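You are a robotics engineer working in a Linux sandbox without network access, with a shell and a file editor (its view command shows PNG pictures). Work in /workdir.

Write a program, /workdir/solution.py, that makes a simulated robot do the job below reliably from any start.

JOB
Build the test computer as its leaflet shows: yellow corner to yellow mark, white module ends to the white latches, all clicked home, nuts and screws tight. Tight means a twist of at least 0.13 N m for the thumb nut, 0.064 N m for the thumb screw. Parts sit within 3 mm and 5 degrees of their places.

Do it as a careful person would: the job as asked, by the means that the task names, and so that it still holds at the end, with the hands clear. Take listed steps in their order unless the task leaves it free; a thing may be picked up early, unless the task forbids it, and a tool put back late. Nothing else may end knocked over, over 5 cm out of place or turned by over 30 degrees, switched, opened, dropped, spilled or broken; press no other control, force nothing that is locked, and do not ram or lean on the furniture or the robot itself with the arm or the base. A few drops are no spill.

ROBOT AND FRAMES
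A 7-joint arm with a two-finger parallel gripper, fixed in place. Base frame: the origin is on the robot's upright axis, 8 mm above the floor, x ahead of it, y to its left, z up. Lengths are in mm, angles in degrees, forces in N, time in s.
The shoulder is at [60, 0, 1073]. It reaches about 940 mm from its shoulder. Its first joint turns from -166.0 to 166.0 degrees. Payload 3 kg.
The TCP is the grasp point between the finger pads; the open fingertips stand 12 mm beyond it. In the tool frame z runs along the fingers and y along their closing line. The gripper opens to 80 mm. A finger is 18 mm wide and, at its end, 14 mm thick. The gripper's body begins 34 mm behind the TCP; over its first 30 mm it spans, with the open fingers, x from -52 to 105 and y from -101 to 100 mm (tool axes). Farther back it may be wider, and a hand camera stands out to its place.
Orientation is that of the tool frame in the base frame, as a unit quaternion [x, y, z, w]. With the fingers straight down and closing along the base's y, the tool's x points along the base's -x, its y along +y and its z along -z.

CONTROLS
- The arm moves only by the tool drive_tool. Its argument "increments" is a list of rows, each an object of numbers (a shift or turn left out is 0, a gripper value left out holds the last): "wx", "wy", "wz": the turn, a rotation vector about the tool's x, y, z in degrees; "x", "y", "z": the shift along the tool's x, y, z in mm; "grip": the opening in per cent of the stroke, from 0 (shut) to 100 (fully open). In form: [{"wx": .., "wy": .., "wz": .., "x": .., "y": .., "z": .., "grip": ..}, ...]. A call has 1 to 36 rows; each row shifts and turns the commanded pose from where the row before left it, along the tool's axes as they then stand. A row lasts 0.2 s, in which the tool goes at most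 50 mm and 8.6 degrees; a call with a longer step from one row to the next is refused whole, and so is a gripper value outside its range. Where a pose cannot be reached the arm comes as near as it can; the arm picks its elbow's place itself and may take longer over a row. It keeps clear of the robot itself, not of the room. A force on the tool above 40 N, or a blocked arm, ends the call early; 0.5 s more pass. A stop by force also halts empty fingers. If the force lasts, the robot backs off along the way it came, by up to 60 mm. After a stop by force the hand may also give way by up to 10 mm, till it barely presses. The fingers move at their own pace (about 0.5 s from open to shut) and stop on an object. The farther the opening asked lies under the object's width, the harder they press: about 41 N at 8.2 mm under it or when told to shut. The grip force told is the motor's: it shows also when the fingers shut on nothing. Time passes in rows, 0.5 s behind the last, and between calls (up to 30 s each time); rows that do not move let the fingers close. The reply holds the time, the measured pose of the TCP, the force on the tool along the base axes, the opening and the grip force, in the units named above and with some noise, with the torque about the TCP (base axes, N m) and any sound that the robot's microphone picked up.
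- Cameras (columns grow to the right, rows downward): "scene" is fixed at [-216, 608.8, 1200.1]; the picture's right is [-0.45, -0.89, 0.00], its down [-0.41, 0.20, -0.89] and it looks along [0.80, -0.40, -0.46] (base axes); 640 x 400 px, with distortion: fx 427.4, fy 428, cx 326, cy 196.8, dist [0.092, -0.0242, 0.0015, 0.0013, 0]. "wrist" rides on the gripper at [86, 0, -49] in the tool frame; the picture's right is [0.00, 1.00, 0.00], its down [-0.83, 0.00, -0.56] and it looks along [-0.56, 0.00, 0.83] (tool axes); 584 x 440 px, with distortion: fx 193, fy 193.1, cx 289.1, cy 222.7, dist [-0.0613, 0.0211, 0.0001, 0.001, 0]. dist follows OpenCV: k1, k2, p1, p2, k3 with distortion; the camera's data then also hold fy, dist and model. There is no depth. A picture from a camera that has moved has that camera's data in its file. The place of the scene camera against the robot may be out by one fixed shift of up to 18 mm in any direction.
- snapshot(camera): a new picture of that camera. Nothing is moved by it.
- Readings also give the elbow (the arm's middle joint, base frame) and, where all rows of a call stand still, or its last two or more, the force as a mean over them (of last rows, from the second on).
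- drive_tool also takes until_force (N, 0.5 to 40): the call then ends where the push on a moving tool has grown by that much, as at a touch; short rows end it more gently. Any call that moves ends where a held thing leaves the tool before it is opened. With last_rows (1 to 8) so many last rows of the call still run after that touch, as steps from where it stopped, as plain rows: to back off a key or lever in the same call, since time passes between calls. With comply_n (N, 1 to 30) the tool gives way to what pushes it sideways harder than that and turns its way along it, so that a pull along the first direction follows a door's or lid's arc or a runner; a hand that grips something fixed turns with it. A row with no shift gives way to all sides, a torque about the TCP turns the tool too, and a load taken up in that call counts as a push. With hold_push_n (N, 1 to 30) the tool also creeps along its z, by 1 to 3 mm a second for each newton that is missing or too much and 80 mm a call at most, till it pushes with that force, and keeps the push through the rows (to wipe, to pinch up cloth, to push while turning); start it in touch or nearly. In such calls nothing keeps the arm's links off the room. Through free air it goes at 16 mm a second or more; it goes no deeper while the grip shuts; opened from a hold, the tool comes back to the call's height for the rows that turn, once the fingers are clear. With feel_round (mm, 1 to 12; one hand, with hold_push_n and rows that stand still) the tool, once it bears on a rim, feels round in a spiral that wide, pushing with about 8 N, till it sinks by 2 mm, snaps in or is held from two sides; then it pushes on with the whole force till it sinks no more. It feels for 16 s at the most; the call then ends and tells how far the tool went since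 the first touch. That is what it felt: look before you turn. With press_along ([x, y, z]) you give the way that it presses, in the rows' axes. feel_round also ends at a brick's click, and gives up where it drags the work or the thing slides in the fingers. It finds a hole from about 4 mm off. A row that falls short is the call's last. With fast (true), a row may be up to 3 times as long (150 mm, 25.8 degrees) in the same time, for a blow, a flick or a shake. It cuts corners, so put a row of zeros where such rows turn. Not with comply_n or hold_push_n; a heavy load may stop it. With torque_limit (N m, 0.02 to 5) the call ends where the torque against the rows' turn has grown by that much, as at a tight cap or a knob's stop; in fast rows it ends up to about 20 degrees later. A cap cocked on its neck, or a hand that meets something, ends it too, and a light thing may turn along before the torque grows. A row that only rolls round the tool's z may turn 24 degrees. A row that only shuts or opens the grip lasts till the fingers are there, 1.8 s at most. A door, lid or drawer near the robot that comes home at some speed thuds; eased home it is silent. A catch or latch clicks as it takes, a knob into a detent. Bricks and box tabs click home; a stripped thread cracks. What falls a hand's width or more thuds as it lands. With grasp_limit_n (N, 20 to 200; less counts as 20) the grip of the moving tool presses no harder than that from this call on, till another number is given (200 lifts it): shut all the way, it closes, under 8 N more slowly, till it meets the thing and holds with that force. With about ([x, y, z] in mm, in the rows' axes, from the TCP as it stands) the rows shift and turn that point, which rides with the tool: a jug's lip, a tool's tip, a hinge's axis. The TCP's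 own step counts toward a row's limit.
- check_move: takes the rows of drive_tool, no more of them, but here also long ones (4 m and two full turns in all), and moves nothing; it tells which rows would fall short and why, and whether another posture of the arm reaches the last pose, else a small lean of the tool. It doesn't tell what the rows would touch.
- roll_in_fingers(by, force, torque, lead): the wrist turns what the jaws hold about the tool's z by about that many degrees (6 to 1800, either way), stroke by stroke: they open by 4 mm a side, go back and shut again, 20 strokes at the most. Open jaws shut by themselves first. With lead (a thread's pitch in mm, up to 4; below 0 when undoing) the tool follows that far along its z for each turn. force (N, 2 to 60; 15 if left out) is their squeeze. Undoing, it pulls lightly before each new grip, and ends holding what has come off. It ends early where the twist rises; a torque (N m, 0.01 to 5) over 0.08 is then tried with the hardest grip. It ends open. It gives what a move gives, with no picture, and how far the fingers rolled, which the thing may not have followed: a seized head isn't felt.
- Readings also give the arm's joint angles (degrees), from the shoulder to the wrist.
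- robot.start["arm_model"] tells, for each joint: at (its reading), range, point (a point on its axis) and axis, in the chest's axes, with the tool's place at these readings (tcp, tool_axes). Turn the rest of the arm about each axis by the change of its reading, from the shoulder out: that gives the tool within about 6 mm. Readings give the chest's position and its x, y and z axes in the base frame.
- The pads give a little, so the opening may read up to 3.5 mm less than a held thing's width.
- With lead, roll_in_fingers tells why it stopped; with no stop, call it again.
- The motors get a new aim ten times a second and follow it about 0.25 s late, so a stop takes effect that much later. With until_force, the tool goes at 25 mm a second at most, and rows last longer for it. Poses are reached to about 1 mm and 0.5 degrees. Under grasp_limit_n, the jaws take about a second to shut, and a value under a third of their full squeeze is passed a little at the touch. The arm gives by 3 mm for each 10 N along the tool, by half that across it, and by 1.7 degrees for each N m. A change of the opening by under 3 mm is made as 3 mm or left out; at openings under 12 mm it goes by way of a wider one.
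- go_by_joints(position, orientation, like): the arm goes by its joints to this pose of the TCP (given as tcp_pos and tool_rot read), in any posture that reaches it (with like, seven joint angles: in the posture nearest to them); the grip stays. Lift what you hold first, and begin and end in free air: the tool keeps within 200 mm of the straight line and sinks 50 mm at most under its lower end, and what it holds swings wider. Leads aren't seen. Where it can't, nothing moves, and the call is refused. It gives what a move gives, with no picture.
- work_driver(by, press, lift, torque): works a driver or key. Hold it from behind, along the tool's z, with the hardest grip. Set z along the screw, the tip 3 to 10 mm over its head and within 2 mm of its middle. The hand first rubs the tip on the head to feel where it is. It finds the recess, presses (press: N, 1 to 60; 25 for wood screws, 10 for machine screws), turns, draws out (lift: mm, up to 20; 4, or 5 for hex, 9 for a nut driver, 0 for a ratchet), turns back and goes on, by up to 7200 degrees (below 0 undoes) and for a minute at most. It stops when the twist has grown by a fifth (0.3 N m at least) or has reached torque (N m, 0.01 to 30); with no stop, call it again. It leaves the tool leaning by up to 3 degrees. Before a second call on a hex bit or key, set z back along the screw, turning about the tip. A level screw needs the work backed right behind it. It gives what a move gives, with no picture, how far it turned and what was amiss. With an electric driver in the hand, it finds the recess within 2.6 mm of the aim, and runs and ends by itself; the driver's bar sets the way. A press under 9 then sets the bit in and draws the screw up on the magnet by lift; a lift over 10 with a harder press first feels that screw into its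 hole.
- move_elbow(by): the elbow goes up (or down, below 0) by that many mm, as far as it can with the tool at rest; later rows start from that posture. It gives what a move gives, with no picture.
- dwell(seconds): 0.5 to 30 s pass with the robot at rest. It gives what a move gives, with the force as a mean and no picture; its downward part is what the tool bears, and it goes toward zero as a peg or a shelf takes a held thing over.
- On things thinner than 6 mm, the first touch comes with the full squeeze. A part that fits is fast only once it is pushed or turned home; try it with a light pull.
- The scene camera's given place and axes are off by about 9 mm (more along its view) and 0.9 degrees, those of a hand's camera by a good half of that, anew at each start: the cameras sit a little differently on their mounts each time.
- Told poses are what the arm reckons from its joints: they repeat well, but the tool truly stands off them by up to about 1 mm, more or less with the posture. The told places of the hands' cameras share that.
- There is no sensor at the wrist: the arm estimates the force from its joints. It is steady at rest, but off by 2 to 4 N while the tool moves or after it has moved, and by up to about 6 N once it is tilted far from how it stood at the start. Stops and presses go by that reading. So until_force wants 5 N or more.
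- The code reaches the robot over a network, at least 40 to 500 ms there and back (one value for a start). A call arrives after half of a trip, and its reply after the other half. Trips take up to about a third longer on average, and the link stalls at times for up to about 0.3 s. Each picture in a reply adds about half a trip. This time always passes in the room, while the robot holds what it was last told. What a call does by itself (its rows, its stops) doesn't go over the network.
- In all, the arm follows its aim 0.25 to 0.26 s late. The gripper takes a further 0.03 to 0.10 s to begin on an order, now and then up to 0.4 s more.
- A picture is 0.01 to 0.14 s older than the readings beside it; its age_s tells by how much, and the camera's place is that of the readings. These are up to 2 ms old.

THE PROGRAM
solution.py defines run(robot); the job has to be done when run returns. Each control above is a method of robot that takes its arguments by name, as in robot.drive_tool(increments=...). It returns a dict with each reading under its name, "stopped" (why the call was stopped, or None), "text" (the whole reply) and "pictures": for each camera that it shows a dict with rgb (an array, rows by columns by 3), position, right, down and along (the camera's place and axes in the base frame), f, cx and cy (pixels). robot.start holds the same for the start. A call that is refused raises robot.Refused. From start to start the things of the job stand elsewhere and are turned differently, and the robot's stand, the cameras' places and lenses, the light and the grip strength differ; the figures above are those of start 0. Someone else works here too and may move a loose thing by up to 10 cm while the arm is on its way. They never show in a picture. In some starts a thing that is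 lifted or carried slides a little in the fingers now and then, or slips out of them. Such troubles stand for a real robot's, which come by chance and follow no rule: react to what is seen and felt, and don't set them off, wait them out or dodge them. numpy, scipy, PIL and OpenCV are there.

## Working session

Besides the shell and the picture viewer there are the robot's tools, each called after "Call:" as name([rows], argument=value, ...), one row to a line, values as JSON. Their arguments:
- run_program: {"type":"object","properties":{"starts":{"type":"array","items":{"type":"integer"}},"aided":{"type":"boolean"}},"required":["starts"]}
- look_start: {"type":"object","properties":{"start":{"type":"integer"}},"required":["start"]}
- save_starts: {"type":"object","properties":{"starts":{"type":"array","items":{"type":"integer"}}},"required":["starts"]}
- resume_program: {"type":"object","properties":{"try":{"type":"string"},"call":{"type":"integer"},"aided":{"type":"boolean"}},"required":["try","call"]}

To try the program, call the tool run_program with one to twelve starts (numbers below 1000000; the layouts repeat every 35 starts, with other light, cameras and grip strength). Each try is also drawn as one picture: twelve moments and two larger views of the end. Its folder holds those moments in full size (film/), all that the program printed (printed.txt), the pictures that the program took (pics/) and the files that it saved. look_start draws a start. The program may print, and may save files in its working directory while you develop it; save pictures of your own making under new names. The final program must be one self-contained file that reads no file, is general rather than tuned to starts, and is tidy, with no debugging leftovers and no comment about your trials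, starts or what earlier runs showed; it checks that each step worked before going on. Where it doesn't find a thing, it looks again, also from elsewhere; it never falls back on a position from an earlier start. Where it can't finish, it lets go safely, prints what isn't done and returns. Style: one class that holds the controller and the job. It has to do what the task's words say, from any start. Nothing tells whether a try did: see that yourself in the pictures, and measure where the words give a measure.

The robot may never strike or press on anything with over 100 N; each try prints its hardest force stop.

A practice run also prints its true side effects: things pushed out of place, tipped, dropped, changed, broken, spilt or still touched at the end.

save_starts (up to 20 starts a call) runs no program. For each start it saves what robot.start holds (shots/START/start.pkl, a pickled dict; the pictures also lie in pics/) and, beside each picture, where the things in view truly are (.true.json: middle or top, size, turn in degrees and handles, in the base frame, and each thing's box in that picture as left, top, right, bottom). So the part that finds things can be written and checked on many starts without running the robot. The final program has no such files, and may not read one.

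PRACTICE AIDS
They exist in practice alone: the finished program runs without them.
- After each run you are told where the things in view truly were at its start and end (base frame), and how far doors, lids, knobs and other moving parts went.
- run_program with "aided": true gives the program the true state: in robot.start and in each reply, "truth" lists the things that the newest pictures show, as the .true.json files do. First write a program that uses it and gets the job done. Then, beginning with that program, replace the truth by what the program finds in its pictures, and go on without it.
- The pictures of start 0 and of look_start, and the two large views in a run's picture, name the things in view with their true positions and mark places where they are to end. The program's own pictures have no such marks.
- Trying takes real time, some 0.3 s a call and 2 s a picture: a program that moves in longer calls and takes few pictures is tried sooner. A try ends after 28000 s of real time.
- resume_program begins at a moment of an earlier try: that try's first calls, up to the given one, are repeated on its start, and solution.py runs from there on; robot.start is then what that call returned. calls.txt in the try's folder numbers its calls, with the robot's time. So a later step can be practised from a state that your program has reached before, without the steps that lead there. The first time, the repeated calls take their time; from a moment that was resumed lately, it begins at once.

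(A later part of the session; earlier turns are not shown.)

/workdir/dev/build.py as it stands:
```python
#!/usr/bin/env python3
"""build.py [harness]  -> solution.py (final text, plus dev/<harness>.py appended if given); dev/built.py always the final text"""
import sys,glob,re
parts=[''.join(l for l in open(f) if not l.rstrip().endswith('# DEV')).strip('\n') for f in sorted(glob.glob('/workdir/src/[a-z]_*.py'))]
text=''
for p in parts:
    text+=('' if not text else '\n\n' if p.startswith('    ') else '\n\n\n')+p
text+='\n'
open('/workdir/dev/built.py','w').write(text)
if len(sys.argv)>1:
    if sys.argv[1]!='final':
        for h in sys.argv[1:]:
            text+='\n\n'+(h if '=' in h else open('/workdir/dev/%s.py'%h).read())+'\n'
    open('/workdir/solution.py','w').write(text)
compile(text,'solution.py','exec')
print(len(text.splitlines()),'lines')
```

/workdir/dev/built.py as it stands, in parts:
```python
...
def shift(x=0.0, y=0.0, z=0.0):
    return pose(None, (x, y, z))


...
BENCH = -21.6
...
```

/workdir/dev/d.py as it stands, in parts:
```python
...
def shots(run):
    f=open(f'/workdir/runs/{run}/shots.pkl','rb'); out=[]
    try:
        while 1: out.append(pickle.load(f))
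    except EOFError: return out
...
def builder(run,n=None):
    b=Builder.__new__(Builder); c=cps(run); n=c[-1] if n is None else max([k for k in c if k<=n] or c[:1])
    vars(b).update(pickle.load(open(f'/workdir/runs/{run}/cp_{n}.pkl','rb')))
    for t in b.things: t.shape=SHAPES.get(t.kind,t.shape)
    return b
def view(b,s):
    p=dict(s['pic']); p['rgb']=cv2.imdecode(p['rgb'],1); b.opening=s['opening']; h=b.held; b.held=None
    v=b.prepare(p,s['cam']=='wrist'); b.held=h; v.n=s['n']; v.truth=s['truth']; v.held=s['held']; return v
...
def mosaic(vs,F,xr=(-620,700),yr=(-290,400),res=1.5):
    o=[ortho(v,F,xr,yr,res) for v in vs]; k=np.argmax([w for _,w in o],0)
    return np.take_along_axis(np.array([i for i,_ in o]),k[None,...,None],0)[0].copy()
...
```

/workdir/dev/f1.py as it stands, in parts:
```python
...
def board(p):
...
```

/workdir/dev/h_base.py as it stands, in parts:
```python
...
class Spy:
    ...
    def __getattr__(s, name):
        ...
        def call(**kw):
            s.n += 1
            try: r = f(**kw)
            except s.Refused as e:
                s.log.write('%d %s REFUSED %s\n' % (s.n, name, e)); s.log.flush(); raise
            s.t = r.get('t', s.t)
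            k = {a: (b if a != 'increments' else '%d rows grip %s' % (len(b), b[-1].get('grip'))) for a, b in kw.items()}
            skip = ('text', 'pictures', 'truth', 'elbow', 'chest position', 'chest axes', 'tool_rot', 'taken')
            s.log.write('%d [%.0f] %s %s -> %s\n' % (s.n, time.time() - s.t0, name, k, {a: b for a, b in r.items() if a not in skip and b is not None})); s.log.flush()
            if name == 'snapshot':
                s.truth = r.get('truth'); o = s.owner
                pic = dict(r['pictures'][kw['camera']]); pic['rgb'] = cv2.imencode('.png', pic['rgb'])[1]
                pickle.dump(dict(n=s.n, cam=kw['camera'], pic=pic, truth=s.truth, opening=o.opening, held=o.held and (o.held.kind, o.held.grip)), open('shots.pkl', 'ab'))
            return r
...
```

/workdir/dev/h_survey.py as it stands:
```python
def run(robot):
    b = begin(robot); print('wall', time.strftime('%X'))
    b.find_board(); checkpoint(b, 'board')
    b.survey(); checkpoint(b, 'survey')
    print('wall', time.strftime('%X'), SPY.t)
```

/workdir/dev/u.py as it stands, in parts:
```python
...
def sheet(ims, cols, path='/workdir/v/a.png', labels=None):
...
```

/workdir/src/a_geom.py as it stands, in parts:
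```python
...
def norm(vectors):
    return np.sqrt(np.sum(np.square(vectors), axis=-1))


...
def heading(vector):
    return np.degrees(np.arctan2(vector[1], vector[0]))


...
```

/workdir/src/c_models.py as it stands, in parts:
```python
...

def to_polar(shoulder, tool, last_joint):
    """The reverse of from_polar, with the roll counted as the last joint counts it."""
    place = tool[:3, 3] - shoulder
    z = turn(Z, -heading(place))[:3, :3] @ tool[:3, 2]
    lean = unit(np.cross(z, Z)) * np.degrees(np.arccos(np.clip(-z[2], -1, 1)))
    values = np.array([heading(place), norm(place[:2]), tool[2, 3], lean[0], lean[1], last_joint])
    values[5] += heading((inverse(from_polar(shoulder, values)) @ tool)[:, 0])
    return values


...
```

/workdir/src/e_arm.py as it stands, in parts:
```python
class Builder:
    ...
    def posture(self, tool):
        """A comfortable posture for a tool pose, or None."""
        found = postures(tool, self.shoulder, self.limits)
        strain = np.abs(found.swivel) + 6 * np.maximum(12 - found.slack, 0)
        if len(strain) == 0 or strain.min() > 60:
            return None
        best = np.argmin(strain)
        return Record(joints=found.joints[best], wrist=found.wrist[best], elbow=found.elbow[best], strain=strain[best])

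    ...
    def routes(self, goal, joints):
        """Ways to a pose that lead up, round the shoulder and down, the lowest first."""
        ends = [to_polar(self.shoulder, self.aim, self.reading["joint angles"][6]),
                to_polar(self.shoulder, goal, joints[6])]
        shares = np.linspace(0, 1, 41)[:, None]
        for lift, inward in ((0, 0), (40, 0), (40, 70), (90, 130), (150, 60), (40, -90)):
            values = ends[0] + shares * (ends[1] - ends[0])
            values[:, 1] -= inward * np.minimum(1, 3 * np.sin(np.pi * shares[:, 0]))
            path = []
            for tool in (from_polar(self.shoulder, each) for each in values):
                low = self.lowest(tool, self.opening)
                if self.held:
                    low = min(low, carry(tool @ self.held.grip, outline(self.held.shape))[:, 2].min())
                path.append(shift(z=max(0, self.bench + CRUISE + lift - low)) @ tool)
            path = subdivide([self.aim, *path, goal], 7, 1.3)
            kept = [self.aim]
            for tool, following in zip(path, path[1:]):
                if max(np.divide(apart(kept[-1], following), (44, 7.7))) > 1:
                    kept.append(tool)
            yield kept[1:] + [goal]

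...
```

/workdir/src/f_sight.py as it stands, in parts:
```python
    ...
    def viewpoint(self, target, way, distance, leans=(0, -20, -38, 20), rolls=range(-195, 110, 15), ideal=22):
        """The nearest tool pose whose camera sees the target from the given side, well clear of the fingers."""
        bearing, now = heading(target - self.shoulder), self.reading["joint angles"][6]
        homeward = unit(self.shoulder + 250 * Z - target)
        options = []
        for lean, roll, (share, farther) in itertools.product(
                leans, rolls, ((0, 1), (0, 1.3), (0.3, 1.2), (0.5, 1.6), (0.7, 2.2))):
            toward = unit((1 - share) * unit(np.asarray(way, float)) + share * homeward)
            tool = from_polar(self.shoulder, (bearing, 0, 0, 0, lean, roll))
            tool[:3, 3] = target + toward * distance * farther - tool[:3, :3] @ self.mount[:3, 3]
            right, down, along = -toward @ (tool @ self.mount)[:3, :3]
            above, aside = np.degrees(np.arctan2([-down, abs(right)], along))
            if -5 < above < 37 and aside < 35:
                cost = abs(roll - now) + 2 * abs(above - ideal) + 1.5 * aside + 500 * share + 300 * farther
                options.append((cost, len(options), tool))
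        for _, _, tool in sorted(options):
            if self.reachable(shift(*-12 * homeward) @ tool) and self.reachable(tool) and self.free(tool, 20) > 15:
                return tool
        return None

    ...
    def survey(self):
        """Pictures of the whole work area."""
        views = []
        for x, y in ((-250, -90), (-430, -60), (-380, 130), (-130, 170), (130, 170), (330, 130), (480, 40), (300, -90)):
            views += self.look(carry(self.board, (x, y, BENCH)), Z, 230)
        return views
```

View /workdir/v/a.png

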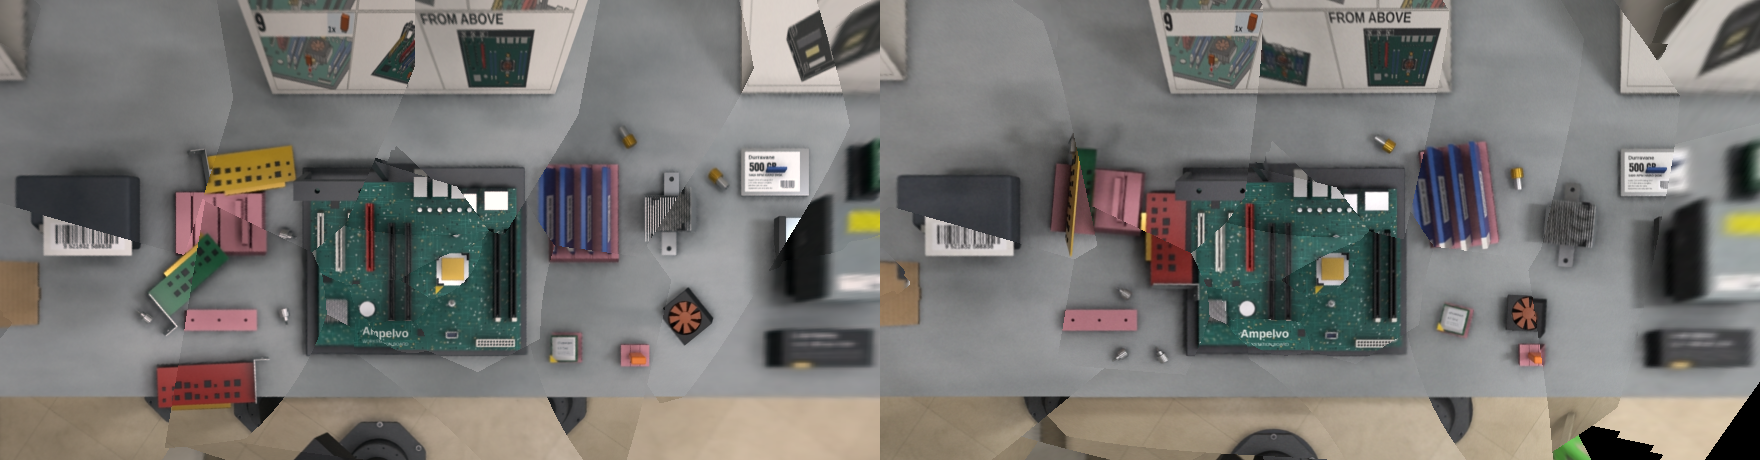

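View /workdir/v/b.png

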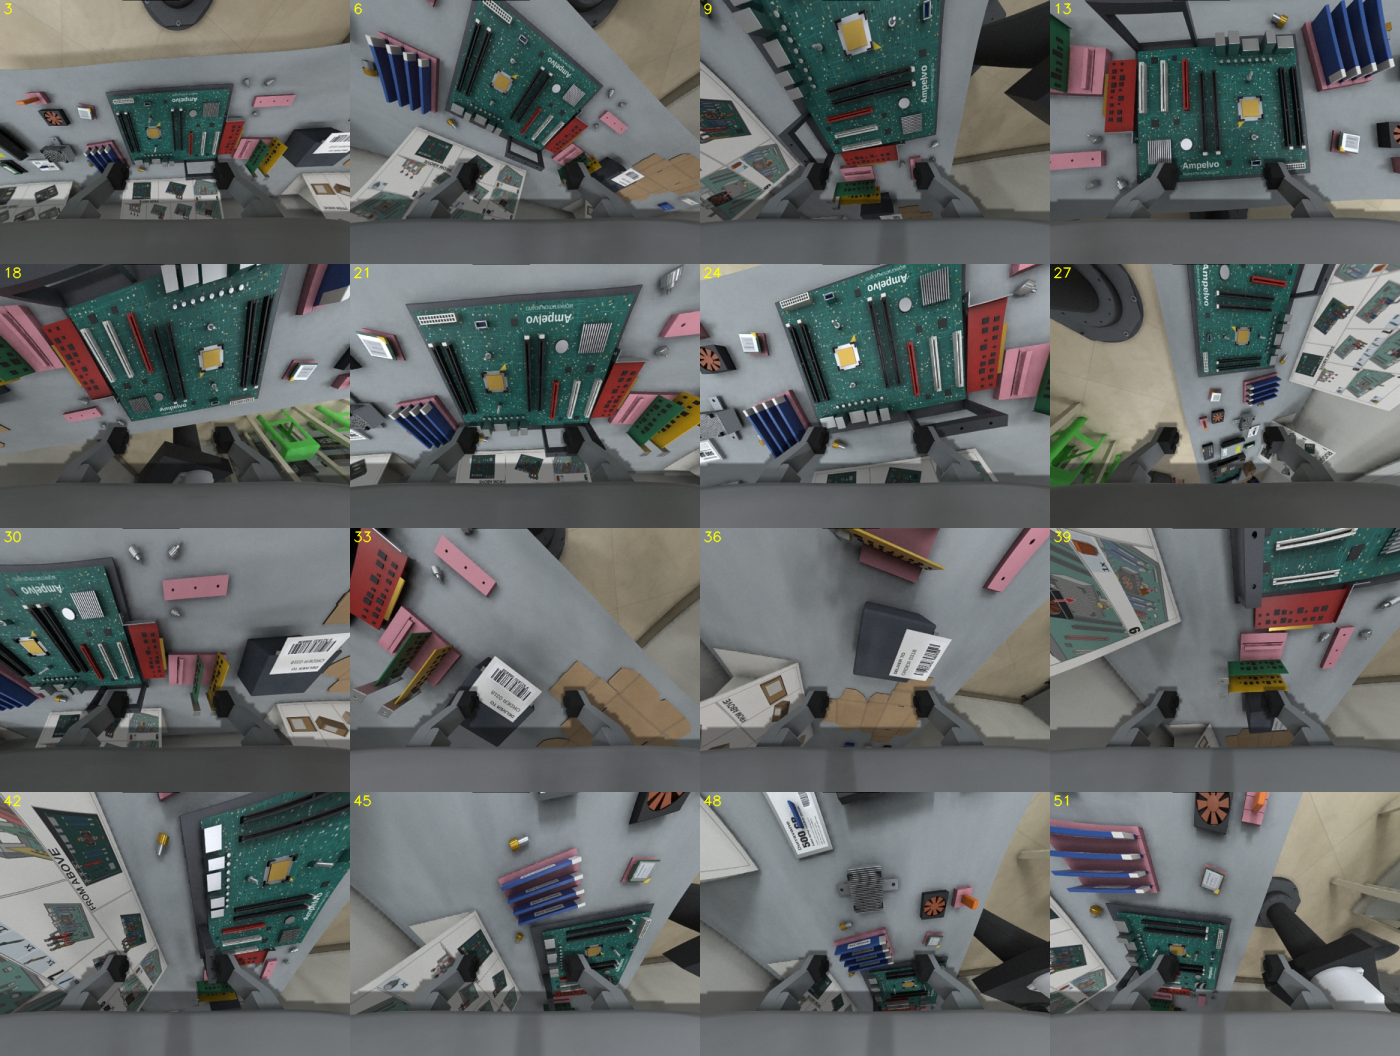

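```bash
cd /workdir && python3 - <<'EOF'
s=open('src/e_arm.py').read()
s=s.replace("strain = np.abs(found.swivel) + 6 * np.maximum(12 - found.slack, 0)","strain = (np.abs(found.swivel) + 6 * np.maximum(12 - found.slack, 0)\n                  + 1.5 * np.maximum(np.abs(found.joints[:, 4]) - 75, 0))")
s=s.replace('self.reading["joint angles"][6]),','self.reading["joint angles"]),').replace("goal, joints[6])]","goal, joints)]")
open('src/e_arm.py','w').write(s)
s=open('src/c_models.py').read()
s=s.replace("def to_polar(shoulder, tool, last_joint):","def to_polar(shoulder, tool, joints):").replace("as the last joint counts it","as the wrist's joints count it")
s=s.replace("    values = np.array([heading(place), norm(place[:2]), tool[2, 3], lean[0], lean[1], last_joint])","    roll = joints[6] + joints[4] * np.cos(np.radians(joints[5]))\n    values = np.array([heading(place), norm(place[:2]), tool[2, 3], lean[0], lean[1], roll])")
open('src/c_models.py','w').write(s)
s=open('src/f_sight.py').read()
s=s.replace('''        bearing, now = heading(target - self.shoulder), self.reading["joint angles"][6]
''','''        bearing = heading(target - self.shoulder)
        now = to_polar(self.shoulder, self.aim, self.reading["joint angles"])[5]
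''')
s=s.replace("((-250, -90), (-430, -60), (-380, 130), (-130, 170), (130, 170), (330, 130), (480, 40), (300, -90))","((-220, -80), (-380, -80), (-360, 130), (-160, 160), (100, 185), (300, 150), (420, 60), (290, -90))")
open('src/f_sight.py','w').write(s)
s=open('dev/h_base.py').read()
s=s.replace("'tool_rot', 'taken')","'tool_rot', 'taken', \"joints allow a turn about the tool's z of\")")
open('dev/h_base.py','w').write(s)
EOF
sed -i "s/; print('wall', time.strftime('%X'))//; /print('wall'/d" dev/h_survey.py; python3 dev/build.py h_base h_survey
```

```text
1084 lines
```

Call:
run_program(starts=[0,3,4,5,6,7,8,9,10,11,12,13], aided=true)

```text
start 0: the program ran to its end; ended at 54 s after 48 calls; force stops 0; side effects: none; picture: runs/010_start0/film.png
truly, at the start (base frame, mm): processor middle [667.0, 49.0, 747.0], turned -21.0 degrees; heat sink middle [872.0, -5.0, 753.0], turned -171.0 degrees; thumb nut middle [555.0, 42.0, 741.0], turned -160.0 degrees; thumb nut middle [948.0, 68.0, 741.0], turned 80.0 degrees; cooler fan middle [809.0, -145.0, 740.0], turned 96.0 degrees; long memory module middle [814.0, 197.0, 757.0], turned -45.0 degrees; long memory module middle [832.0, 179.0, 757.0], turned -45.0 degrees; long memory module middle [851.0, 160.0, 757.0], turned -45.0 degrees; long memory module middle [869.0, 142.0, 757.0], turned -45.0 degrees; graphics card middle [458.0, 531.0, 773.0], turned -50.0 degrees; network card middle [239.0, 399.0, 738.0], turned -67.0 degrees; sound card middle [405.0, 603.0, 773.0], turned -50.0 degrees; thumb screw middle [413.0, 406.0, 739.0], turned -49.0 degrees; thumb screw middle [622.0, 553.0, 739.0], turned -136.0 degrees; thumb screw middle [358.0, 332.0, 739.0], turned 177.0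 degrees; boot stick middle [695.0, -43.0, 760.0], turned -49.0 degrees
truly, at the end (base frame, mm): processor middle [667.0, 49.0, 747.0], turned -21.0 degrees; heat sink middle [872.0, -5.0, 753.0], turned -171.0 degrees; thumb nut middle [555.0, 42.0, 741.0], turned -160.0 degrees; thumb nut middle [948.0, 68.0, 741.0], turned 80.0 degrees; cooler fan middle [809.0, -145.0, 740.0], turned 96.0 degrees; long memory module middle [814.0, 197.0, 757.0], turned -45.0 degrees; long memory module middle [832.0, 179.0, 757.0], turned -45.0 degrees; long memory module middle [851.0, 160.0, 757.0], turned -45.0 degrees; long memory module middle [869.0, 142.0, 757.0], turned -45.0 degrees; graphics card middle [458.0, 531.0, 773.0], turned -50.0 degrees; network card middle [239.0, 399.0, 738.0], turned -67.0 degrees; sound card middle [405.0, 603.0, 773.0], turned -50.0 degrees; thumb screw middle [413.0, 406.0, 739.0], turned -49.0 degrees; thumb screw middle [622.0, 553.0, 739.0], turned -136.0 degrees; thumb screw middle [358.0, 332.0, 739.0], turned 177.0 degrees; boot stick middle [695.0, -43.0, 760.0], turned -49.0 degrees
calibration 8 0.4038377801666462 [-3.6  -1.39  3.54  0.01 -0.   -0.  ] [575.59 262.94 753.84] -46.90269260902206

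start 3: the program ran to its end; ended at 54 s after 48 calls; force stops 0; side effects: none; picture: runs/010_start3/film.png
truly, at the start (base frame, mm): processor middle [570.0, 79.0, 761.0], turned -28.0 degrees; heat sink middle [850.0, 149.0, 767.0], turned -25.0 degrees; thumb nut middle [631.0, 175.0, 755.0], turned 31.0 degrees; thumb nut middle [685.0, -34.0, 755.0], turned 21.0 degrees; cooler fan middle [753.0, 12.0, 754.0], turned -124.0 degrees; long memory module middle [702.0, 263.0, 771.0], turned -30.0 degrees; long memory module middle [725.0, 250.0, 771.0], turned -30.0 degrees; long memory module middle [748.0, 237.0, 771.0], turned -30.0 degrees; long memory module middle [770.0, 224.0, 771.0], turned -30.0 degrees; graphics card middle [388.0, 568.0, 761.0], turned 137.0 degrees; network card middle [326.0, 609.0, 787.0], turned -43.0 degrees; sound card middle [290.0, 636.0, 787.0], turned -43.0 degrees; thumb screw middle [291.0, 488.0, 753.0], turned -152.0 degrees; thumb screw middle [197.0, 574.0, 753.0], turned 52.0 degrees; thumb screw middle [327.0, 271.0, 753.0], turned 49.0 degrees; boot stick middle [640.0, 31.0, 773.0], turned -33.0 degrees
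truly, at the end (base frame, mm): processor middle [570.0, 79.0, 761.0], turned -28.0 degrees; heat sink middle [850.0, 149.0, 767.0], turned -25.0 degrees; thumb nut middle [631.0, 175.0, 755.0], turned 31.0 degrees; thumb nut middle [685.0, -34.0, 755.0], turned 21.0 degrees; cooler fan middle [753.0, 12.0, 754.0], turned -124.0 degrees; long memory module middle [702.0, 263.0, 771.0], turned -30.0 degrees; long memory module middle [725.0, 250.0, 771.0], turned -30.0 degrees; long memory module middle [748.0, 237.0, 771.0], turned -30.0 degrees; long memory module middle [770.0, 224.0, 771.0], turned -30.0 degrees; graphics card middle [388.0, 568.0, 761.0], turned 137.0 degrees; network card middle [326.0, 609.0, 787.0], turned -43.0 degrees; sound card middle [290.0, 636.0, 787.0], turned -43.0 degrees; thumb screw middle [291.0, 488.0, 753.0], turned -152.0 degrees; thumb screw middle [197.0, 574.0, 753.0], turned 52.0 degrees; thumb screw middle [327.0, 271.0, 753.0], turned 49.0 degrees; boot stick middle [640.0, 31.0, 773.0], turned -33.0 degrees
calibration 8 0.3634186092163276 [ 1.19 -9.07 -1.14 -0.01 -0.   -0.01] [478.2  344.54 767.44] -42.80959975765558

start 4: the program ran to its end; ended at 48 s after 48 calls; force stops 0; side effects: none; picture: runs/010_start4/film.png
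truly, at the start (base frame, mm): processor middle [458.0, 265.0, 759.0], turned -4.0 degrees; heat sink middle [668.0, 411.0, 765.0], turned -105.0 degrees; thumb nut middle [510.0, 324.0, 753.0], turned 105.0 degrees; thumb nut middle [687.0, 249.0, 753.0], turned -154.0 degrees; cooler fan middle [611.0, 329.0, 752.0], turned -35.0 degrees; long memory module middle [487.0, 487.0, 769.0], turned -7.0 degrees; long memory module middle [513.0, 484.0, 769.0], turned -7.0 degrees; long memory module middle [539.0, 481.0, 769.0], turned -7.0 degrees; long memory module middle [565.0, 478.0, 769.0], turned -7.0 degrees; graphics card middle [37.0, 589.0, 785.0], turned -13.0 degrees; network card middle [83.0, 561.0, 756.0], turned -13.0 degrees; sound card middle [-49.0, 615.0, 785.0], turned -13.0 degrees; thumb screw middle [336.0, 662.0, 751.0], turned 105.0 degrees; thumb screw middle [162.0, 312.0, 751.0], turned 71.0 degrees; thumb screw middle [-137.0, 519.0, 751.0], turned 138.0 degrees; boot stick middle [570.0, 245.0, 771.0], turned 4.0 degrees
truly, at the end (base frame, mm): processor middle [458.0, 265.0, 759.0], turned -4.0 degrees; heat sink middle [668.0, 411.0, 765.0], turned -105.0 degrees; thumb nut middle [510.0, 324.0, 753.0], turned 105.0 degrees; thumb nut middle [687.0, 249.0, 753.0], turned -154.0 degrees; cooler fan middle [611.0, 329.0, 752.0], turned -35.0 degrees; long memory module middle [487.0, 487.0, 769.0], turned -7.0 degrees; long memory module middle [513.0, 484.0, 769.0], turned -7.0 degrees; long memory module middle [539.0, 481.0, 769.0], turned -7.0 degrees; long memory module middle [565.0, 478.0, 769.0], turned -7.0 degrees; thumb screw middle [336.0, 662.0, 751.0], turned 105.0 degrees; thumb screw middle [162.0, 312.0, 751.0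], turned 71.0 degrees; boot stick middle [570.0, 245.0, 771.0], turned 4.0 degrees; stick holder middle [570.0, 245.0, 751.0], turned 4.0 degrees; processor rest middle [458.0, 265.0, 751.0], turned -4.0 degrees; flat battery pack middle [807.0, 204.0, 753.0], turned -13.0 degrees; memory holder middle [526.0, 482.0, 751.0], turned -7.0 degrees
calibration 8 0.36859998380347037 [-4.3  -5.36 -5.6  -0.01 -0.   -0.01] [259.72 456.32 765.52] -13.01180102200314

start 5: the program ran to its end; ended at 62 s after 48 calls; force stops 0; side effects: none; picture: runs/010_start5/film.png
truly, at the start (base frame, mm): processor middle [560.0, -115.0, 759.0], turned -64.0 degrees; heat sink middle [915.0, -41.0, 764.0], turned 59.0 degrees; thumb nut middle [620.0, -150.0, 753.0], turned -89.0 degrees; thumb nut middle [593.0, -270.0, 753.0], turned 110.0 degrees; cooler fan middle [776.0, -193.0, 752.0], turned 62.0 degrees; long memory module middle [698.0, 36.0, 769.0], turned -57.0 degrees; long memory module middle [713.0, 14.0, 769.0], turned -57.0 degrees; long memory module middle [727.0, -8.0, 769.0], turned -57.0 degrees; long memory module middle [741.0, -30.0, 769.0], turned -57.0 degrees; graphics card middle [433.0, 397.0, 784.0], turned -56.0 degrees; network card middle [417.0, 332.0, 756.0], turned 124.0 degrees; sound card middle [316.0, 463.0, 757.0], turned 124.0 degrees; thumb screw middle [347.0, 107.0, 751.0], turned -58.0 degrees; thumb screw middle [318.0, 367.0, 751.0], turned -123.0 degrees; thumb screw middle [234.0, 265.0, 751.0], turned 86.0 degrees; boot stick middle [580.0, -209.0, 771.0], turned -54.0 degrees
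truly, at the end (base frame, mm): processor middle [560.0, -115.0, 759.0], turned -64.0 degrees; heat sink middle [915.0, -41.0, 764.0], turned 59.0 degrees; thumb nut middle [620.0, -150.0, 753.0], turned -89.0 degrees; thumb nut middle [593.0, -270.0, 753.0], turned 110.0 degrees; cooler fan middle [776.0, -193.0, 752.0], turned 62.0 degrees; long memory module middle [698.0, 36.0, 769.0], turned -57.0 degrees; long memory module middle [713.0, 14.0, 769.0], turned -57.0 degrees; long memory module middle [727.0, -8.0, 769.0], turned -57.0 degrees; long memory module middle [741.0, -30.0, 769.0], turned -57.0 degrees; graphics card middle [433.0, 397.0, 784.0], turned -56.0 degrees; network card middle [417.0, 332.0, 756.0], turned 124.0 degrees; sound card middle [316.0, 463.0, 757.0], turned 124.0 degrees; thumb screw middle [347.0, 107.0, 751.0], turned -58.0 degrees; thumb screw middle [318.0, 367.0, 751.0], turned -123.0 degrees; thumb screw middle [234.0, 265.0, 751.0], turned 86.0 degrees; boot stick middle [580.0, -209.0, 771.0], turned -54.0 degrees
calibration 8 0.38590448328906035 [-0.31  0.85 -5.7  -0.    0.    0.01] [507.14 148.82 765.22] -55.56451284631784

start 6: the program ran to its end; ended at 56 s after 48 calls; force stops 0; side effects: none; picture: runs/010_start6/film.png
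truly, at the start (base frame, mm): processor middle [543.0, 33.0, 748.0], turned -65.0 degrees; heat sink middle [777.0, 16.0, 753.0], turned -129.0 degrees; thumb nut middle [777.0, 240.0, 741.0], turned 81.0 degrees; thumb nut middle [879.0, 141.0, 741.0], turned 47.0 degrees; cooler fan middle [684.0, -63.0, 740.0], turned 51.0 degrees; long memory module middle [635.0, 183.0, 757.0], turned -47.0 degrees; long memory module middle [653.0, 164.0, 757.0], turned -47.0 degrees; long memory module middle [671.0, 145.0, 757.0], turned -47.0 degrees; long memory module middle [689.0, 126.0, 757.0], turned -47.0 degrees; graphics card middle [345.0, 559.0, 773.0], turned -53.0 degrees; network card middle [115.0, 355.0, 738.0], turned 153.0 degrees; sound card middle [296.0, 634.0, 773.0], turned -53.0 degrees; thumb screw middle [231.0, 449.0, 739.0], turned -14.0 degrees; thumb screw middle [282.0, 425.0, 739.0], turned -145.0 degrees; thumb screw middle [124.0, 540.0, 739.0], turned -83.0 degrees; boot stick middle [626.0, 4.0, 760.0], turned -16.0 degrees
truly, at the end (base frame, mm): processor middle [543.0, 33.0, 748.0], turned -65.0 degrees; heat sink middle [777.0, 16.0, 753.0], turned -129.0 degrees; thumb nut middle [777.0, 240.0, 741.0], turned 81.0 degrees; thumb nut middle [879.0, 141.0, 741.0], turned 47.0 degrees; cooler fan middle [684.0, -63.0, 740.0], turned 51.0 degrees; long memory module middle [635.0, 183.0, 757.0], turned -47.0 degrees; long memory module middle [653.0, 164.0, 757.0], turned -47.0 degrees; long memory module middle [671.0, 145.0, 757.0], turned -47.0 degrees; long memory module middle [689.0, 126.0, 757.0], turned -47.0 degrees; network card middle [115.0, 355.0, 738.0], turned 153.0 degrees; thumb screw middle [124.0, 540.0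, 739.0], turned -83.0 degrees; boot stick middle [626.0, 4.0, 760.0], turned -16.0 degrees; stick holder middle [626.0, 4.0, 739.0], turned -16.0 degrees; processor rest middle [543.0, 33.0, 739.0], turned -65.0 degrees; memory holder middle [662.0, 154.0, 739.0], turned -47.0 degrees; flat battery pack middle [815.0, -192.0, 741.0], turned -41.0 degrees
calibration 8 0.4015299115703948 [ 3.    5.53 11.19 -0.    0.    0.  ] [447.32 285.75 753.54] -40.62335018441318

start 7: the program ran to its end; ended at 58 s after 48 calls; force stops 0; side effects: none; picture: runs/010_start7/film.png
truly, at the start (base frame, mm): processor middle [637.0, 187.0, 764.0], turned -59.0 degrees; heat sink middle [821.0, 208.0, 770.0], turned 162.0 degrees; thumb nut middle [542.0, 190.0, 758.0], turned -96.0 degrees; thumb nut middle [681.0, -11.0, 758.0], turned -116.0 degrees; cooler fan middle [703.0, 99.0, 757.0], turned 129.0 degrees; long memory module middle [669.0, 318.0, 774.0], turned -45.0 degrees; long memory module middle [688.0, 299.0, 774.0], turned -45.0 degrees; long memory module middle [706.0, 281.0, 774.0], turned -45.0 degrees; long memory module middle [725.0, 263.0, 774.0], turned -45.0 degrees; graphics card middle [262.0, 611.0, 790.0], turned -44.0 degrees; network card middle [396.0, 624.0, 765.0], turned 134.0 degrees; sound card middle [202.0, 678.0, 790.0], turned -44.0 degrees; thumb screw middle [41.0, 539.0, 756.0], turned 72.0 degrees; thumb screw middle [302.0, 534.0, 756.0], turned 54.0 degrees; thumb screw middle [179.0, 443.0, 756.0], turned 151.0 degrees; boot stick middle [610.0, 25.0, 776.0], turned -53.0 degrees
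truly, at the end (base frame, mm): processor middle [637.0, 187.0, 764.0], turned -59.0 degrees; heat sink middle [821.0, 208.0, 770.0], turned 162.0 degrees; thumb nut middle [542.0, 190.0, 758.0], turned -96.0 degrees; thumb nut middle [681.0, -11.0, 758.0], turned -116.0 degrees; cooler fan middle [703.0, 99.0, 757.0], turned 129.0 degrees; long memory module middle [669.0, 318.0, 774.0], turned -45.0 degrees; long memory module middle [688.0, 299.0, 774.0], turned -45.0 degrees; long memory module middle [706.0, 281.0, 774.0], turned -45.0 degrees; long memory module middle [725.0, 263.0, 774.0], turned -45.0 degrees; graphics card middle [262.0, 611.0, 790.0], turned -44.0 degrees; network card middle [396.0, 624.0, 765.0], turned 134.0 degrees; sound card middle [202.0, 678.0, 790.0], turned -44.0 degrees; thumb screw middle [41.0, 539.0, 756.0], turned 72.0 degrees; thumb screw middle [302.0, 534.0, 756.0], turned 54.0 degrees; thumb screw middle [179.0, 443.0, 756.0], turned 151.0 degrees; boot stick middle [610.0, 25.0, 776.0], turned -53.0 degrees
calibration 8 0.34289990138920295 [-4.42 -0.64  0.87 -0.   -0.    0.01] [431.95 387.12 770.32] -42.421402934551395

start 8: the program ran to its end; ended at 48 s after 48 calls; force stops 0; side effects: none; picture: runs/010_start8/film.png
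truly, at the start (base frame, mm): processor middle [505.0, 161.0, 751.0], turned -7.0 degrees; heat sink middle [819.0, 277.0, 756.0], turned -7.0 degrees; thumb nut middle [595.0, 54.0, 744.0], turned -156.0 degrees; thumb nut middle [427.0, 190.0, 744.0], turned -8.0 degrees; cooler fan middle [695.0, 153.0, 743.0], turned -17.0 degrees; long memory module middle [591.0, 276.0, 760.0], turned -31.0 degrees; long memory module middle [613.0, 263.0, 760.0], turned -31.0 degrees; long memory module middle [635.0, 249.0, 760.0], turned -31.0 degrees; long memory module middle [657.0, 236.0, 760.0], turned -31.0 degrees; graphics card middle [271.0, 678.0, 776.0], turned -30.0 degrees; network card middle [237.0, 710.0, 776.0], turned -30.0 degrees; sound card middle [196.0, 728.0, 776.0], turned -30.0 degrees; thumb screw middle [38.0, 556.0, 742.0], turned -159.0 degrees; thumb screw middle [93.0, 590.0, 742.0], turned -67.0 degrees; thumb screw middle [256.0, 537.0, 742.0], turned 179.0 degrees; boot stick middle [622.0, 99.0, 763.0], turned -34.0 degrees
truly, at the end (base frame, mm): processor middle [505.0, 161.0, 751.0], turned -7.0 degrees; heat sink middle [819.0, 277.0, 756.0], turned -7.0 degrees; thumb nut middle [595.0, 54.0, 744.0], turned -156.0 degrees; thumb nut middle [427.0, 190.0, 744.0], turned -8.0 degrees; cooler fan middle [695.0, 153.0, 743.0], turned -17.0 degrees; long memory module middle [591.0, 276.0, 760.0], turned -31.0 degrees; long memory module middle [613.0, 263.0, 760.0], turned -31.0 degrees; long memory module middle [635.0, 249.0, 760.0], turned -31.0 degrees; long memory module middle [657.0, 236.0, 760.0], turned -31.0 degrees; thumb screw middle [38.0, 556.0, 742.0], turned -159.0 degrees; thumb screw middle [93.0, 590.0,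 742.0], turned -67.0 degrees; boot stick middle [622.0, 99.0, 763.0], turned -34.0 degrees; stick holder middle [622.0, 99.0, 742.0], turned -34.0 degrees; processor rest middle [505.0, 161.0, 742.0], turned -7.0 degrees; memory holder middle [624.0, 256.0, 742.0], turned -31.0 degrees; flat battery pack middle [824.0, -37.0, 744.0], turned -34.0 degrees
calibration 8 0.3617967277069112 [ 2.35 -1.07 12.66 -0.01 -0.   -0.  ] [406.02 396.49 756.61] -34.2880707184751

start 9: the program ran to its end; ended at 58 s after 48 calls; force stops 0; side effects: none; picture: runs/010_start9/film.png
truly, at the start (base frame, mm): processor middle [531.0, -13.0, 756.0], turned -29.0 degrees; heat sink middle [867.0, 99.0, 761.0], turned -81.0 degrees; thumb nut middle [601.0, 409.0, 749.0], turned 12.0 degrees; thumb nut middle [708.0, -142.0, 749.0], turned -43.0 degrees; cooler fan middle [751.0, -66.0, 748.0], turned -101.0 degrees; long memory module middle [639.0, 163.0, 765.0], turned -51.0 degrees; long memory module middle [656.0, 142.0, 765.0], turned -51.0 degrees; long memory module middle [672.0, 122.0, 765.0], turned -51.0 degrees; long memory module middle [688.0, 102.0, 765.0], turned -51.0 degrees; graphics card middle [448.0, 561.0, 751.0], turned 111.0 degrees; network card middle [152.0, 497.0, 750.0], turned 163.0 degrees; sound card middle [453.0, 654.0, 746.0], turned -4.0 degrees; thumb screw middle [278.0, 404.0, 747.0], turned 24.0 degrees; thumb screw middle [188.0, 324.0, 747.0], turned 77.0 degrees; thumb screw middle [397.0, 479.0, 747.0], turned -96.0 degrees; boot stick middle [696.0, -5.0, 768.0], turned -40.0 degrees
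truly, at the end (base frame, mm): processor middle [531.0, -13.0, 756.0], turned -29.0 degrees; heat sink middle [867.0, 99.0, 761.0], turned -81.0 degrees; thumb nut middle [601.0, 409.0, 749.0], turned 12.0 degrees; thumb nut middle [708.0, -142.0, 749.0], turned -43.0 degrees; cooler fan middle [751.0, -66.0, 748.0], turned -101.0 degrees; long memory module middle [639.0, 163.0, 765.0], turned -51.0 degrees; long memory module middle [656.0, 142.0, 765.0], turned -51.0 degrees; long memory module middle [672.0, 122.0, 765.0], turned -51.0 degrees; long memory module middle [688.0, 102.0, 765.0], turned -51.0 degrees; graphics card middle [448.0, 561.0, 751.0], turned 111.0 degrees; network card middle [152.0, 497.0, 750.0], turned 163.0 degrees; sound card middle [453.0, 654.0, 746.0], turned -4.0 degrees; thumb screw middle [278.0, 404.0, 747.0], turned 24.0 degrees; thumb screw middle [188.0, 324.0, 747.0], turned 77.0 degrees; thumb screw middle [397.0, 479.0, 747.0], turned -96.0 degrees; boot stick middle [696.0, -5.0, 768.0], turned -40.0 degrees
calibration 8 0.2718124555148643 [ 3.01 -3.49 -7.23 -0.01 -0.    0.  ] [460.41 270.19 761.88] -48.13046097826808

start 10: the program ran to its end; ended at 49 s after 49 calls; force stops 0; side effects: none; picture: runs/010_start10/film.png
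truly, at the start (base frame, mm): processor middle [514.0, -87.0, 760.0], turned -73.0 degrees; heat sink middle [778.0, -121.0, 765.0], turned -124.0 degrees; thumb nut middle [666.0, -175.0, 754.0], turned 4.0 degrees; thumb nut middle [897.0, 37.0, 754.0], turned 13.0 degrees; cooler fan middle [623.0, -77.0, 753.0], turned -46.0 degrees; long memory module middle [696.0, 52.0, 770.0], turned -54.0 degrees; long memory module middle [711.0, 31.0, 770.0], turned -54.0 degrees; long memory module middle [726.0, 10.0, 770.0], turned -54.0 degrees; long memory module middle [742.0, -11.0, 770.0], turned -54.0 degrees; graphics card middle [424.0, 416.0, 785.0], turned -56.0 degrees; network card middle [408.0, 459.0, 785.0], turned -56.0 degrees; sound card middle [457.0, 565.0, 756.0], turned 2.0 degrees; thumb screw middle [518.0, 465.0, 752.0], turned 135.0 degrees; thumb screw middle [226.0, 323.0, 752.0], turned 36.0 degrees; thumb screw middle [322.0, 389.0, 752.0], turned -145.0 degrees; boot stick middle [543.0, -164.0, 772.0], turned -46.0 degrees
truly, at the end (base frame, mm): processor middle [514.0, -87.0, 760.0], turned -73.0 degrees; heat sink middle [778.0, -121.0, 765.0], turned -124.0 degrees; thumb nut middle [666.0, -175.0, 754.0], turned 4.0 degrees; thumb nut middle [897.0, 37.0, 754.0], turned 13.0 degrees; cooler fan middle [623.0, -77.0, 753.0], turned -46.0 degrees; long memory module middle [696.0, 52.0, 770.0], turned -54.0 degrees; long memory module middle [711.0, 31.0, 770.0], turned -54.0 degrees; long memory module middle [726.0, 10.0, 770.0], turned -54.0 degrees; long memory module middle [742.0, -11.0, 770.0], turned -54.0 degrees; graphics card middle [424.0, 416.0, 785.0], turned -56.0 degrees; network card middle [408.0, 459.0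, 785.0], turned -56.0 degrees; sound card middle [457.0, 565.0, 756.0], turned 2.0 degrees; thumb screw middle [518.0, 465.0, 752.0], turned 135.0 degrees; thumb screw middle [226.0, 323.0, 752.0], turned 36.0 degrees; thumb screw middle [322.0, 389.0, 752.0], turned -145.0 degrees; boot stick middle [543.0, -164.0, 772.0], turned -46.0 degrees
calibration 8 0.453259922844997 [ 3.16  1.08 -2.   -0.01  0.01  0.  ] [496.47 166.59 766.52] -55.97533015006838

start 11: the program ran to its end; ended at 48 s after 48 calls; force stops 0; side effects: none; picture: runs/010_start11/film.png
truly, at the start (base frame, mm): processor middle [574.0, 71.0, 747.0], turned -58.0 degrees; heat sink middle [910.0, 244.0, 753.0], turned -104.0 degrees; thumb nut middle [721.0, 371.0, 741.0], turned -118.0 degrees; thumb nut middle [869.0, 23.0, 741.0], turned 127.0 degrees; cooler fan middle [699.0, 42.0, 740.0], turned -50.0 degrees; long memory module middle [695.0, 260.0, 757.0], turned -37.0 degrees; long memory module middle [716.0, 244.0, 757.0], turned -37.0 degrees; long memory module middle [736.0, 229.0, 757.0], turned -37.0 degrees; long memory module middle [757.0, 213.0, 757.0], turned -37.0 degrees; graphics card middle [373.0, 576.0, 773.0], turned -50.0 degrees; network card middle [353.0, 617.0, 773.0], turned -50.0 degrees; sound card middle [320.0, 648.0, 773.0], turned -50.0 degrees; thumb screw middle [296.0, 477.0, 739.0], turned 144.0 degrees; thumb screw middle [84.0, 465.0, 739.0], turned 23.0 degrees; thumb screw middle [199.0, 510.0, 739.0], turned 99.0 degrees; boot stick middle [642.0, 141.0, 760.0], turned -32.0 degrees
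truly, at the end (base frame, mm): processor middle [574.0, 71.0, 747.0], turned -58.0 degrees; heat sink middle [910.0, 244.0, 753.0], turned -104.0 degrees; thumb nut middle [721.0, 371.0, 741.0], turned -118.0 degrees; thumb nut middle [869.0, 23.0, 741.0], turned 127.0 degrees; cooler fan middle [699.0, 42.0, 740.0], turned -50.0 degrees; long memory module middle [695.0, 260.0, 757.0], turned -37.0 degrees; long memory module middle [716.0, 244.0, 757.0], turned -37.0 degrees; long memory module middle [736.0, 229.0, 757.0], turned -37.0 degrees; long memory module middle [757.0, 213.0, 757.0], turned -37.0 degrees; thumb screw middle [84.0, 465.0, 739.0], turned 23.0 degrees; thumb screw middle [199.0, 510.0, 739.0], turned 99.0 degrees; boot stick middle [642.0, 141.0, 760.0], turned -32.0 degrees; processor rest middle [574.0, 71.0, 739.0], turned -58.0 degrees; stick holder middle [642.0, 141.0, 739.0], turned -32.0 degrees; memory holder middle [726.0, 236.0, 739.0], turned -37.0 degrees; flat battery pack middle [874.0, -126.0, 741.0], turned -37.0 degrees
calibration 8 0.3323099900869023 [ 0.84  1.32 10.25 -0.01 -0.   -0.01] [473.17 324.85 753.67] -36.54881678680861

start 12: the program ran to its end; ended at 56 s after 48 calls; force stops 0; side effects: none; picture: runs/010_start12/film.png
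truly, at the start (base frame, mm): processor middle [531.0, 191.0, 751.0], turned -44.0 degrees; heat sink middle [775.0, 316.0, 756.0], turned -32.0 degrees; thumb nut middle [656.0, 196.0, 745.0], turned 20.0 degrees; thumb nut middle [635.0, 95.0, 745.0], turned -18.0 degrees; cooler fan middle [700.0, 131.0, 744.0], turned -116.0 degrees; long memory module middle [563.0, 334.0, 761.0], turned -29.0 degrees; long memory module middle [585.0, 321.0, 761.0], turned -29.0 degrees; long memory module middle [608.0, 308.0, 761.0], turned -29.0 degrees; long memory module middle [631.0, 295.0, 761.0], turned -29.0 degrees; graphics card middle [318.0, 693.0, 776.0], turned -44.0 degrees; network card middle [66.0, 544.0, 744.0], turned -111.0 degrees; sound card middle [257.0, 759.0, 776.0], turned -44.0 degrees; thumb screw middle [108.0, 641.0, 743.0], turned -75.0 degrees; thumb screw middle [240.0, 359.0, 743.0], turned -156.0 degrees; thumb screw middle [163.0, 429.0, 743.0], turned 94.0 degrees; boot stick middle [605.0, 154.0, 763.0], turned -49.0 degrees
truly, at the end (base frame, mm): processor middle [531.0, 191.0, 751.0], turned -44.0 degrees; heat sink middle [775.0, 316.0, 756.0], turned -32.0 degrees; thumb nut middle [656.0, 196.0, 745.0], turned 20.0 degrees; thumb nut middle [635.0, 95.0, 745.0], turned -18.0 degrees; cooler fan middle [700.0, 131.0, 744.0], turned -116.0 degrees; long memory module middle [563.0, 334.0, 761.0], turned -29.0 degrees; long memory module middle [585.0, 321.0, 761.0], turned -29.0 degrees; long memory module middle [608.0, 308.0, 761.0], turned -29.0 degrees; long memory module middle [631.0, 295.0, 761.0], turned -29.0 degrees; graphics card middle [318.0, 693.0, 776.0], turned -44.0 degrees; network card middle [66.0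, 544.0, 744.0], turned -111.0 degrees; sound card middle [257.0, 759.0, 776.0], turned -44.0 degrees; thumb screw middle [108.0, 641.0, 743.0], turned -75.0 degrees; thumb screw middle [240.0, 359.0, 743.0], turned -156.0 degrees; thumb screw middle [163.0, 429.0, 743.0], turned 94.0 degrees; boot stick middle [605.0, 154.0, 763.0], turned -49.0 degrees
calibration 8 0.40191970475238753 [-5.88 -0.58  2.38 -0.01 -0.   -0.  ] [400.88 455.56 757.95] -37.060958204888294

start 13: the program ran to its end; ended at 48 s after 48 calls; force stops 0; side effects: none; picture: runs/010_start13/film.png
truly, at the start (base frame, mm): processor middle [614.0, -59.0, 752.0], turned -80.0 degrees; heat sink middle [858.0, -47.0, 758.0], turned -59.0 degrees; thumb nut middle [758.0, -117.0, 746.0], turned -115.0 degrees; thumb nut middle [858.0, 157.0, 746.0], turned 102.0 degrees; cooler fan middle [794.0, -177.0, 745.0], turned 149.0 degrees; long memory module middle [717.0, 65.0, 762.0], turned -54.0 degrees; long memory module middle [732.0, 44.0, 762.0], turned -54.0 degrees; long memory module middle [747.0, 23.0, 762.0], turned -54.0 degrees; long memory module middle [763.0, 2.0, 762.0], turned -54.0 degrees; graphics card middle [500.0, 480.0, 778.0], turned -55.0 degrees; network card middle [483.0, 523.0, 778.0], turned -55.0 degrees; sound card middle [588.0, 665.0, 743.0], turned 135.0 degrees; thumb screw middle [364.0, 443.0, 744.0], turned 153.0 degrees; thumb screw middle [418.0, 158.0, 744.0], turned -97.0 degrees; thumb screw middle [407.0, 368.0, 744.0], turned -26.0 degrees; boot stick middle [663.0, -104.0, 765.0], turned -52.0 degrees
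truly, at the end (base frame, mm): processor middle [614.0, -59.0, 752.0], turned -80.0 degrees; heat sink middle [858.0, -47.0, 758.0], turned -59.0 degrees; thumb nut middle [758.0, -117.0, 746.0], turned -115.0 degrees; thumb nut middle [858.0, 157.0, 746.0], turned 102.0 degrees; cooler fan middle [794.0, -177.0, 745.0], turned 149.0 degrees; long memory module middle [717.0, 65.0, 762.0], turned -54.0 degrees; long memory module middle [732.0, 44.0, 762.0], turned -54.0 degrees; long memory module middle [747.0, 23.0, 762.0], turned -54.0 degrees; long memory module middle [763.0, 2.0, 762.0], turned -54.0 degrees; graphics card middle [500.0, 480.0, 778.0], turned -55.0 degrees; network card middle [483.0, 523.0, 778.0], turned -55.0 degrees; sound card middle [588.0, 665.0, 743.0], turned 135.0 degrees; thumb screw middle [364.0, 443.0, 744.0], turned 153.0 degrees; thumb screw middle [418.0, 158.0, 744.0], turned -97.0 degrees; thumb screw middle [407.0, 368.0, 744.0], turned -26.0 degrees; boot stick middle [663.0, -104.0, 765.0], turned -52.0 degrees
calibration 8 0.36736698268203904 [ 0.94 -0.01  6.68  0.    0.    0.  ] [562.51 228.81 758.21] -54.46784930199403
```

```bash
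cd /workdir
python3 -c "
import sys; sys.path[:0]=['dev']
from d import *
ims=[]
R=['010_start%d'%k for k in (0,3,4,5,6,7,8,9,10,11,12,13)]
for r in R:
    b=builder(r); vs=[view(b,s) for s in shots(r)]
    ims.append(mosaic(vs,b.board@shift(z=BENCH),(-600,620),(-230,290),1.9))
sheet(ims,3,labels=R)
"
```

```text
(no output)
```

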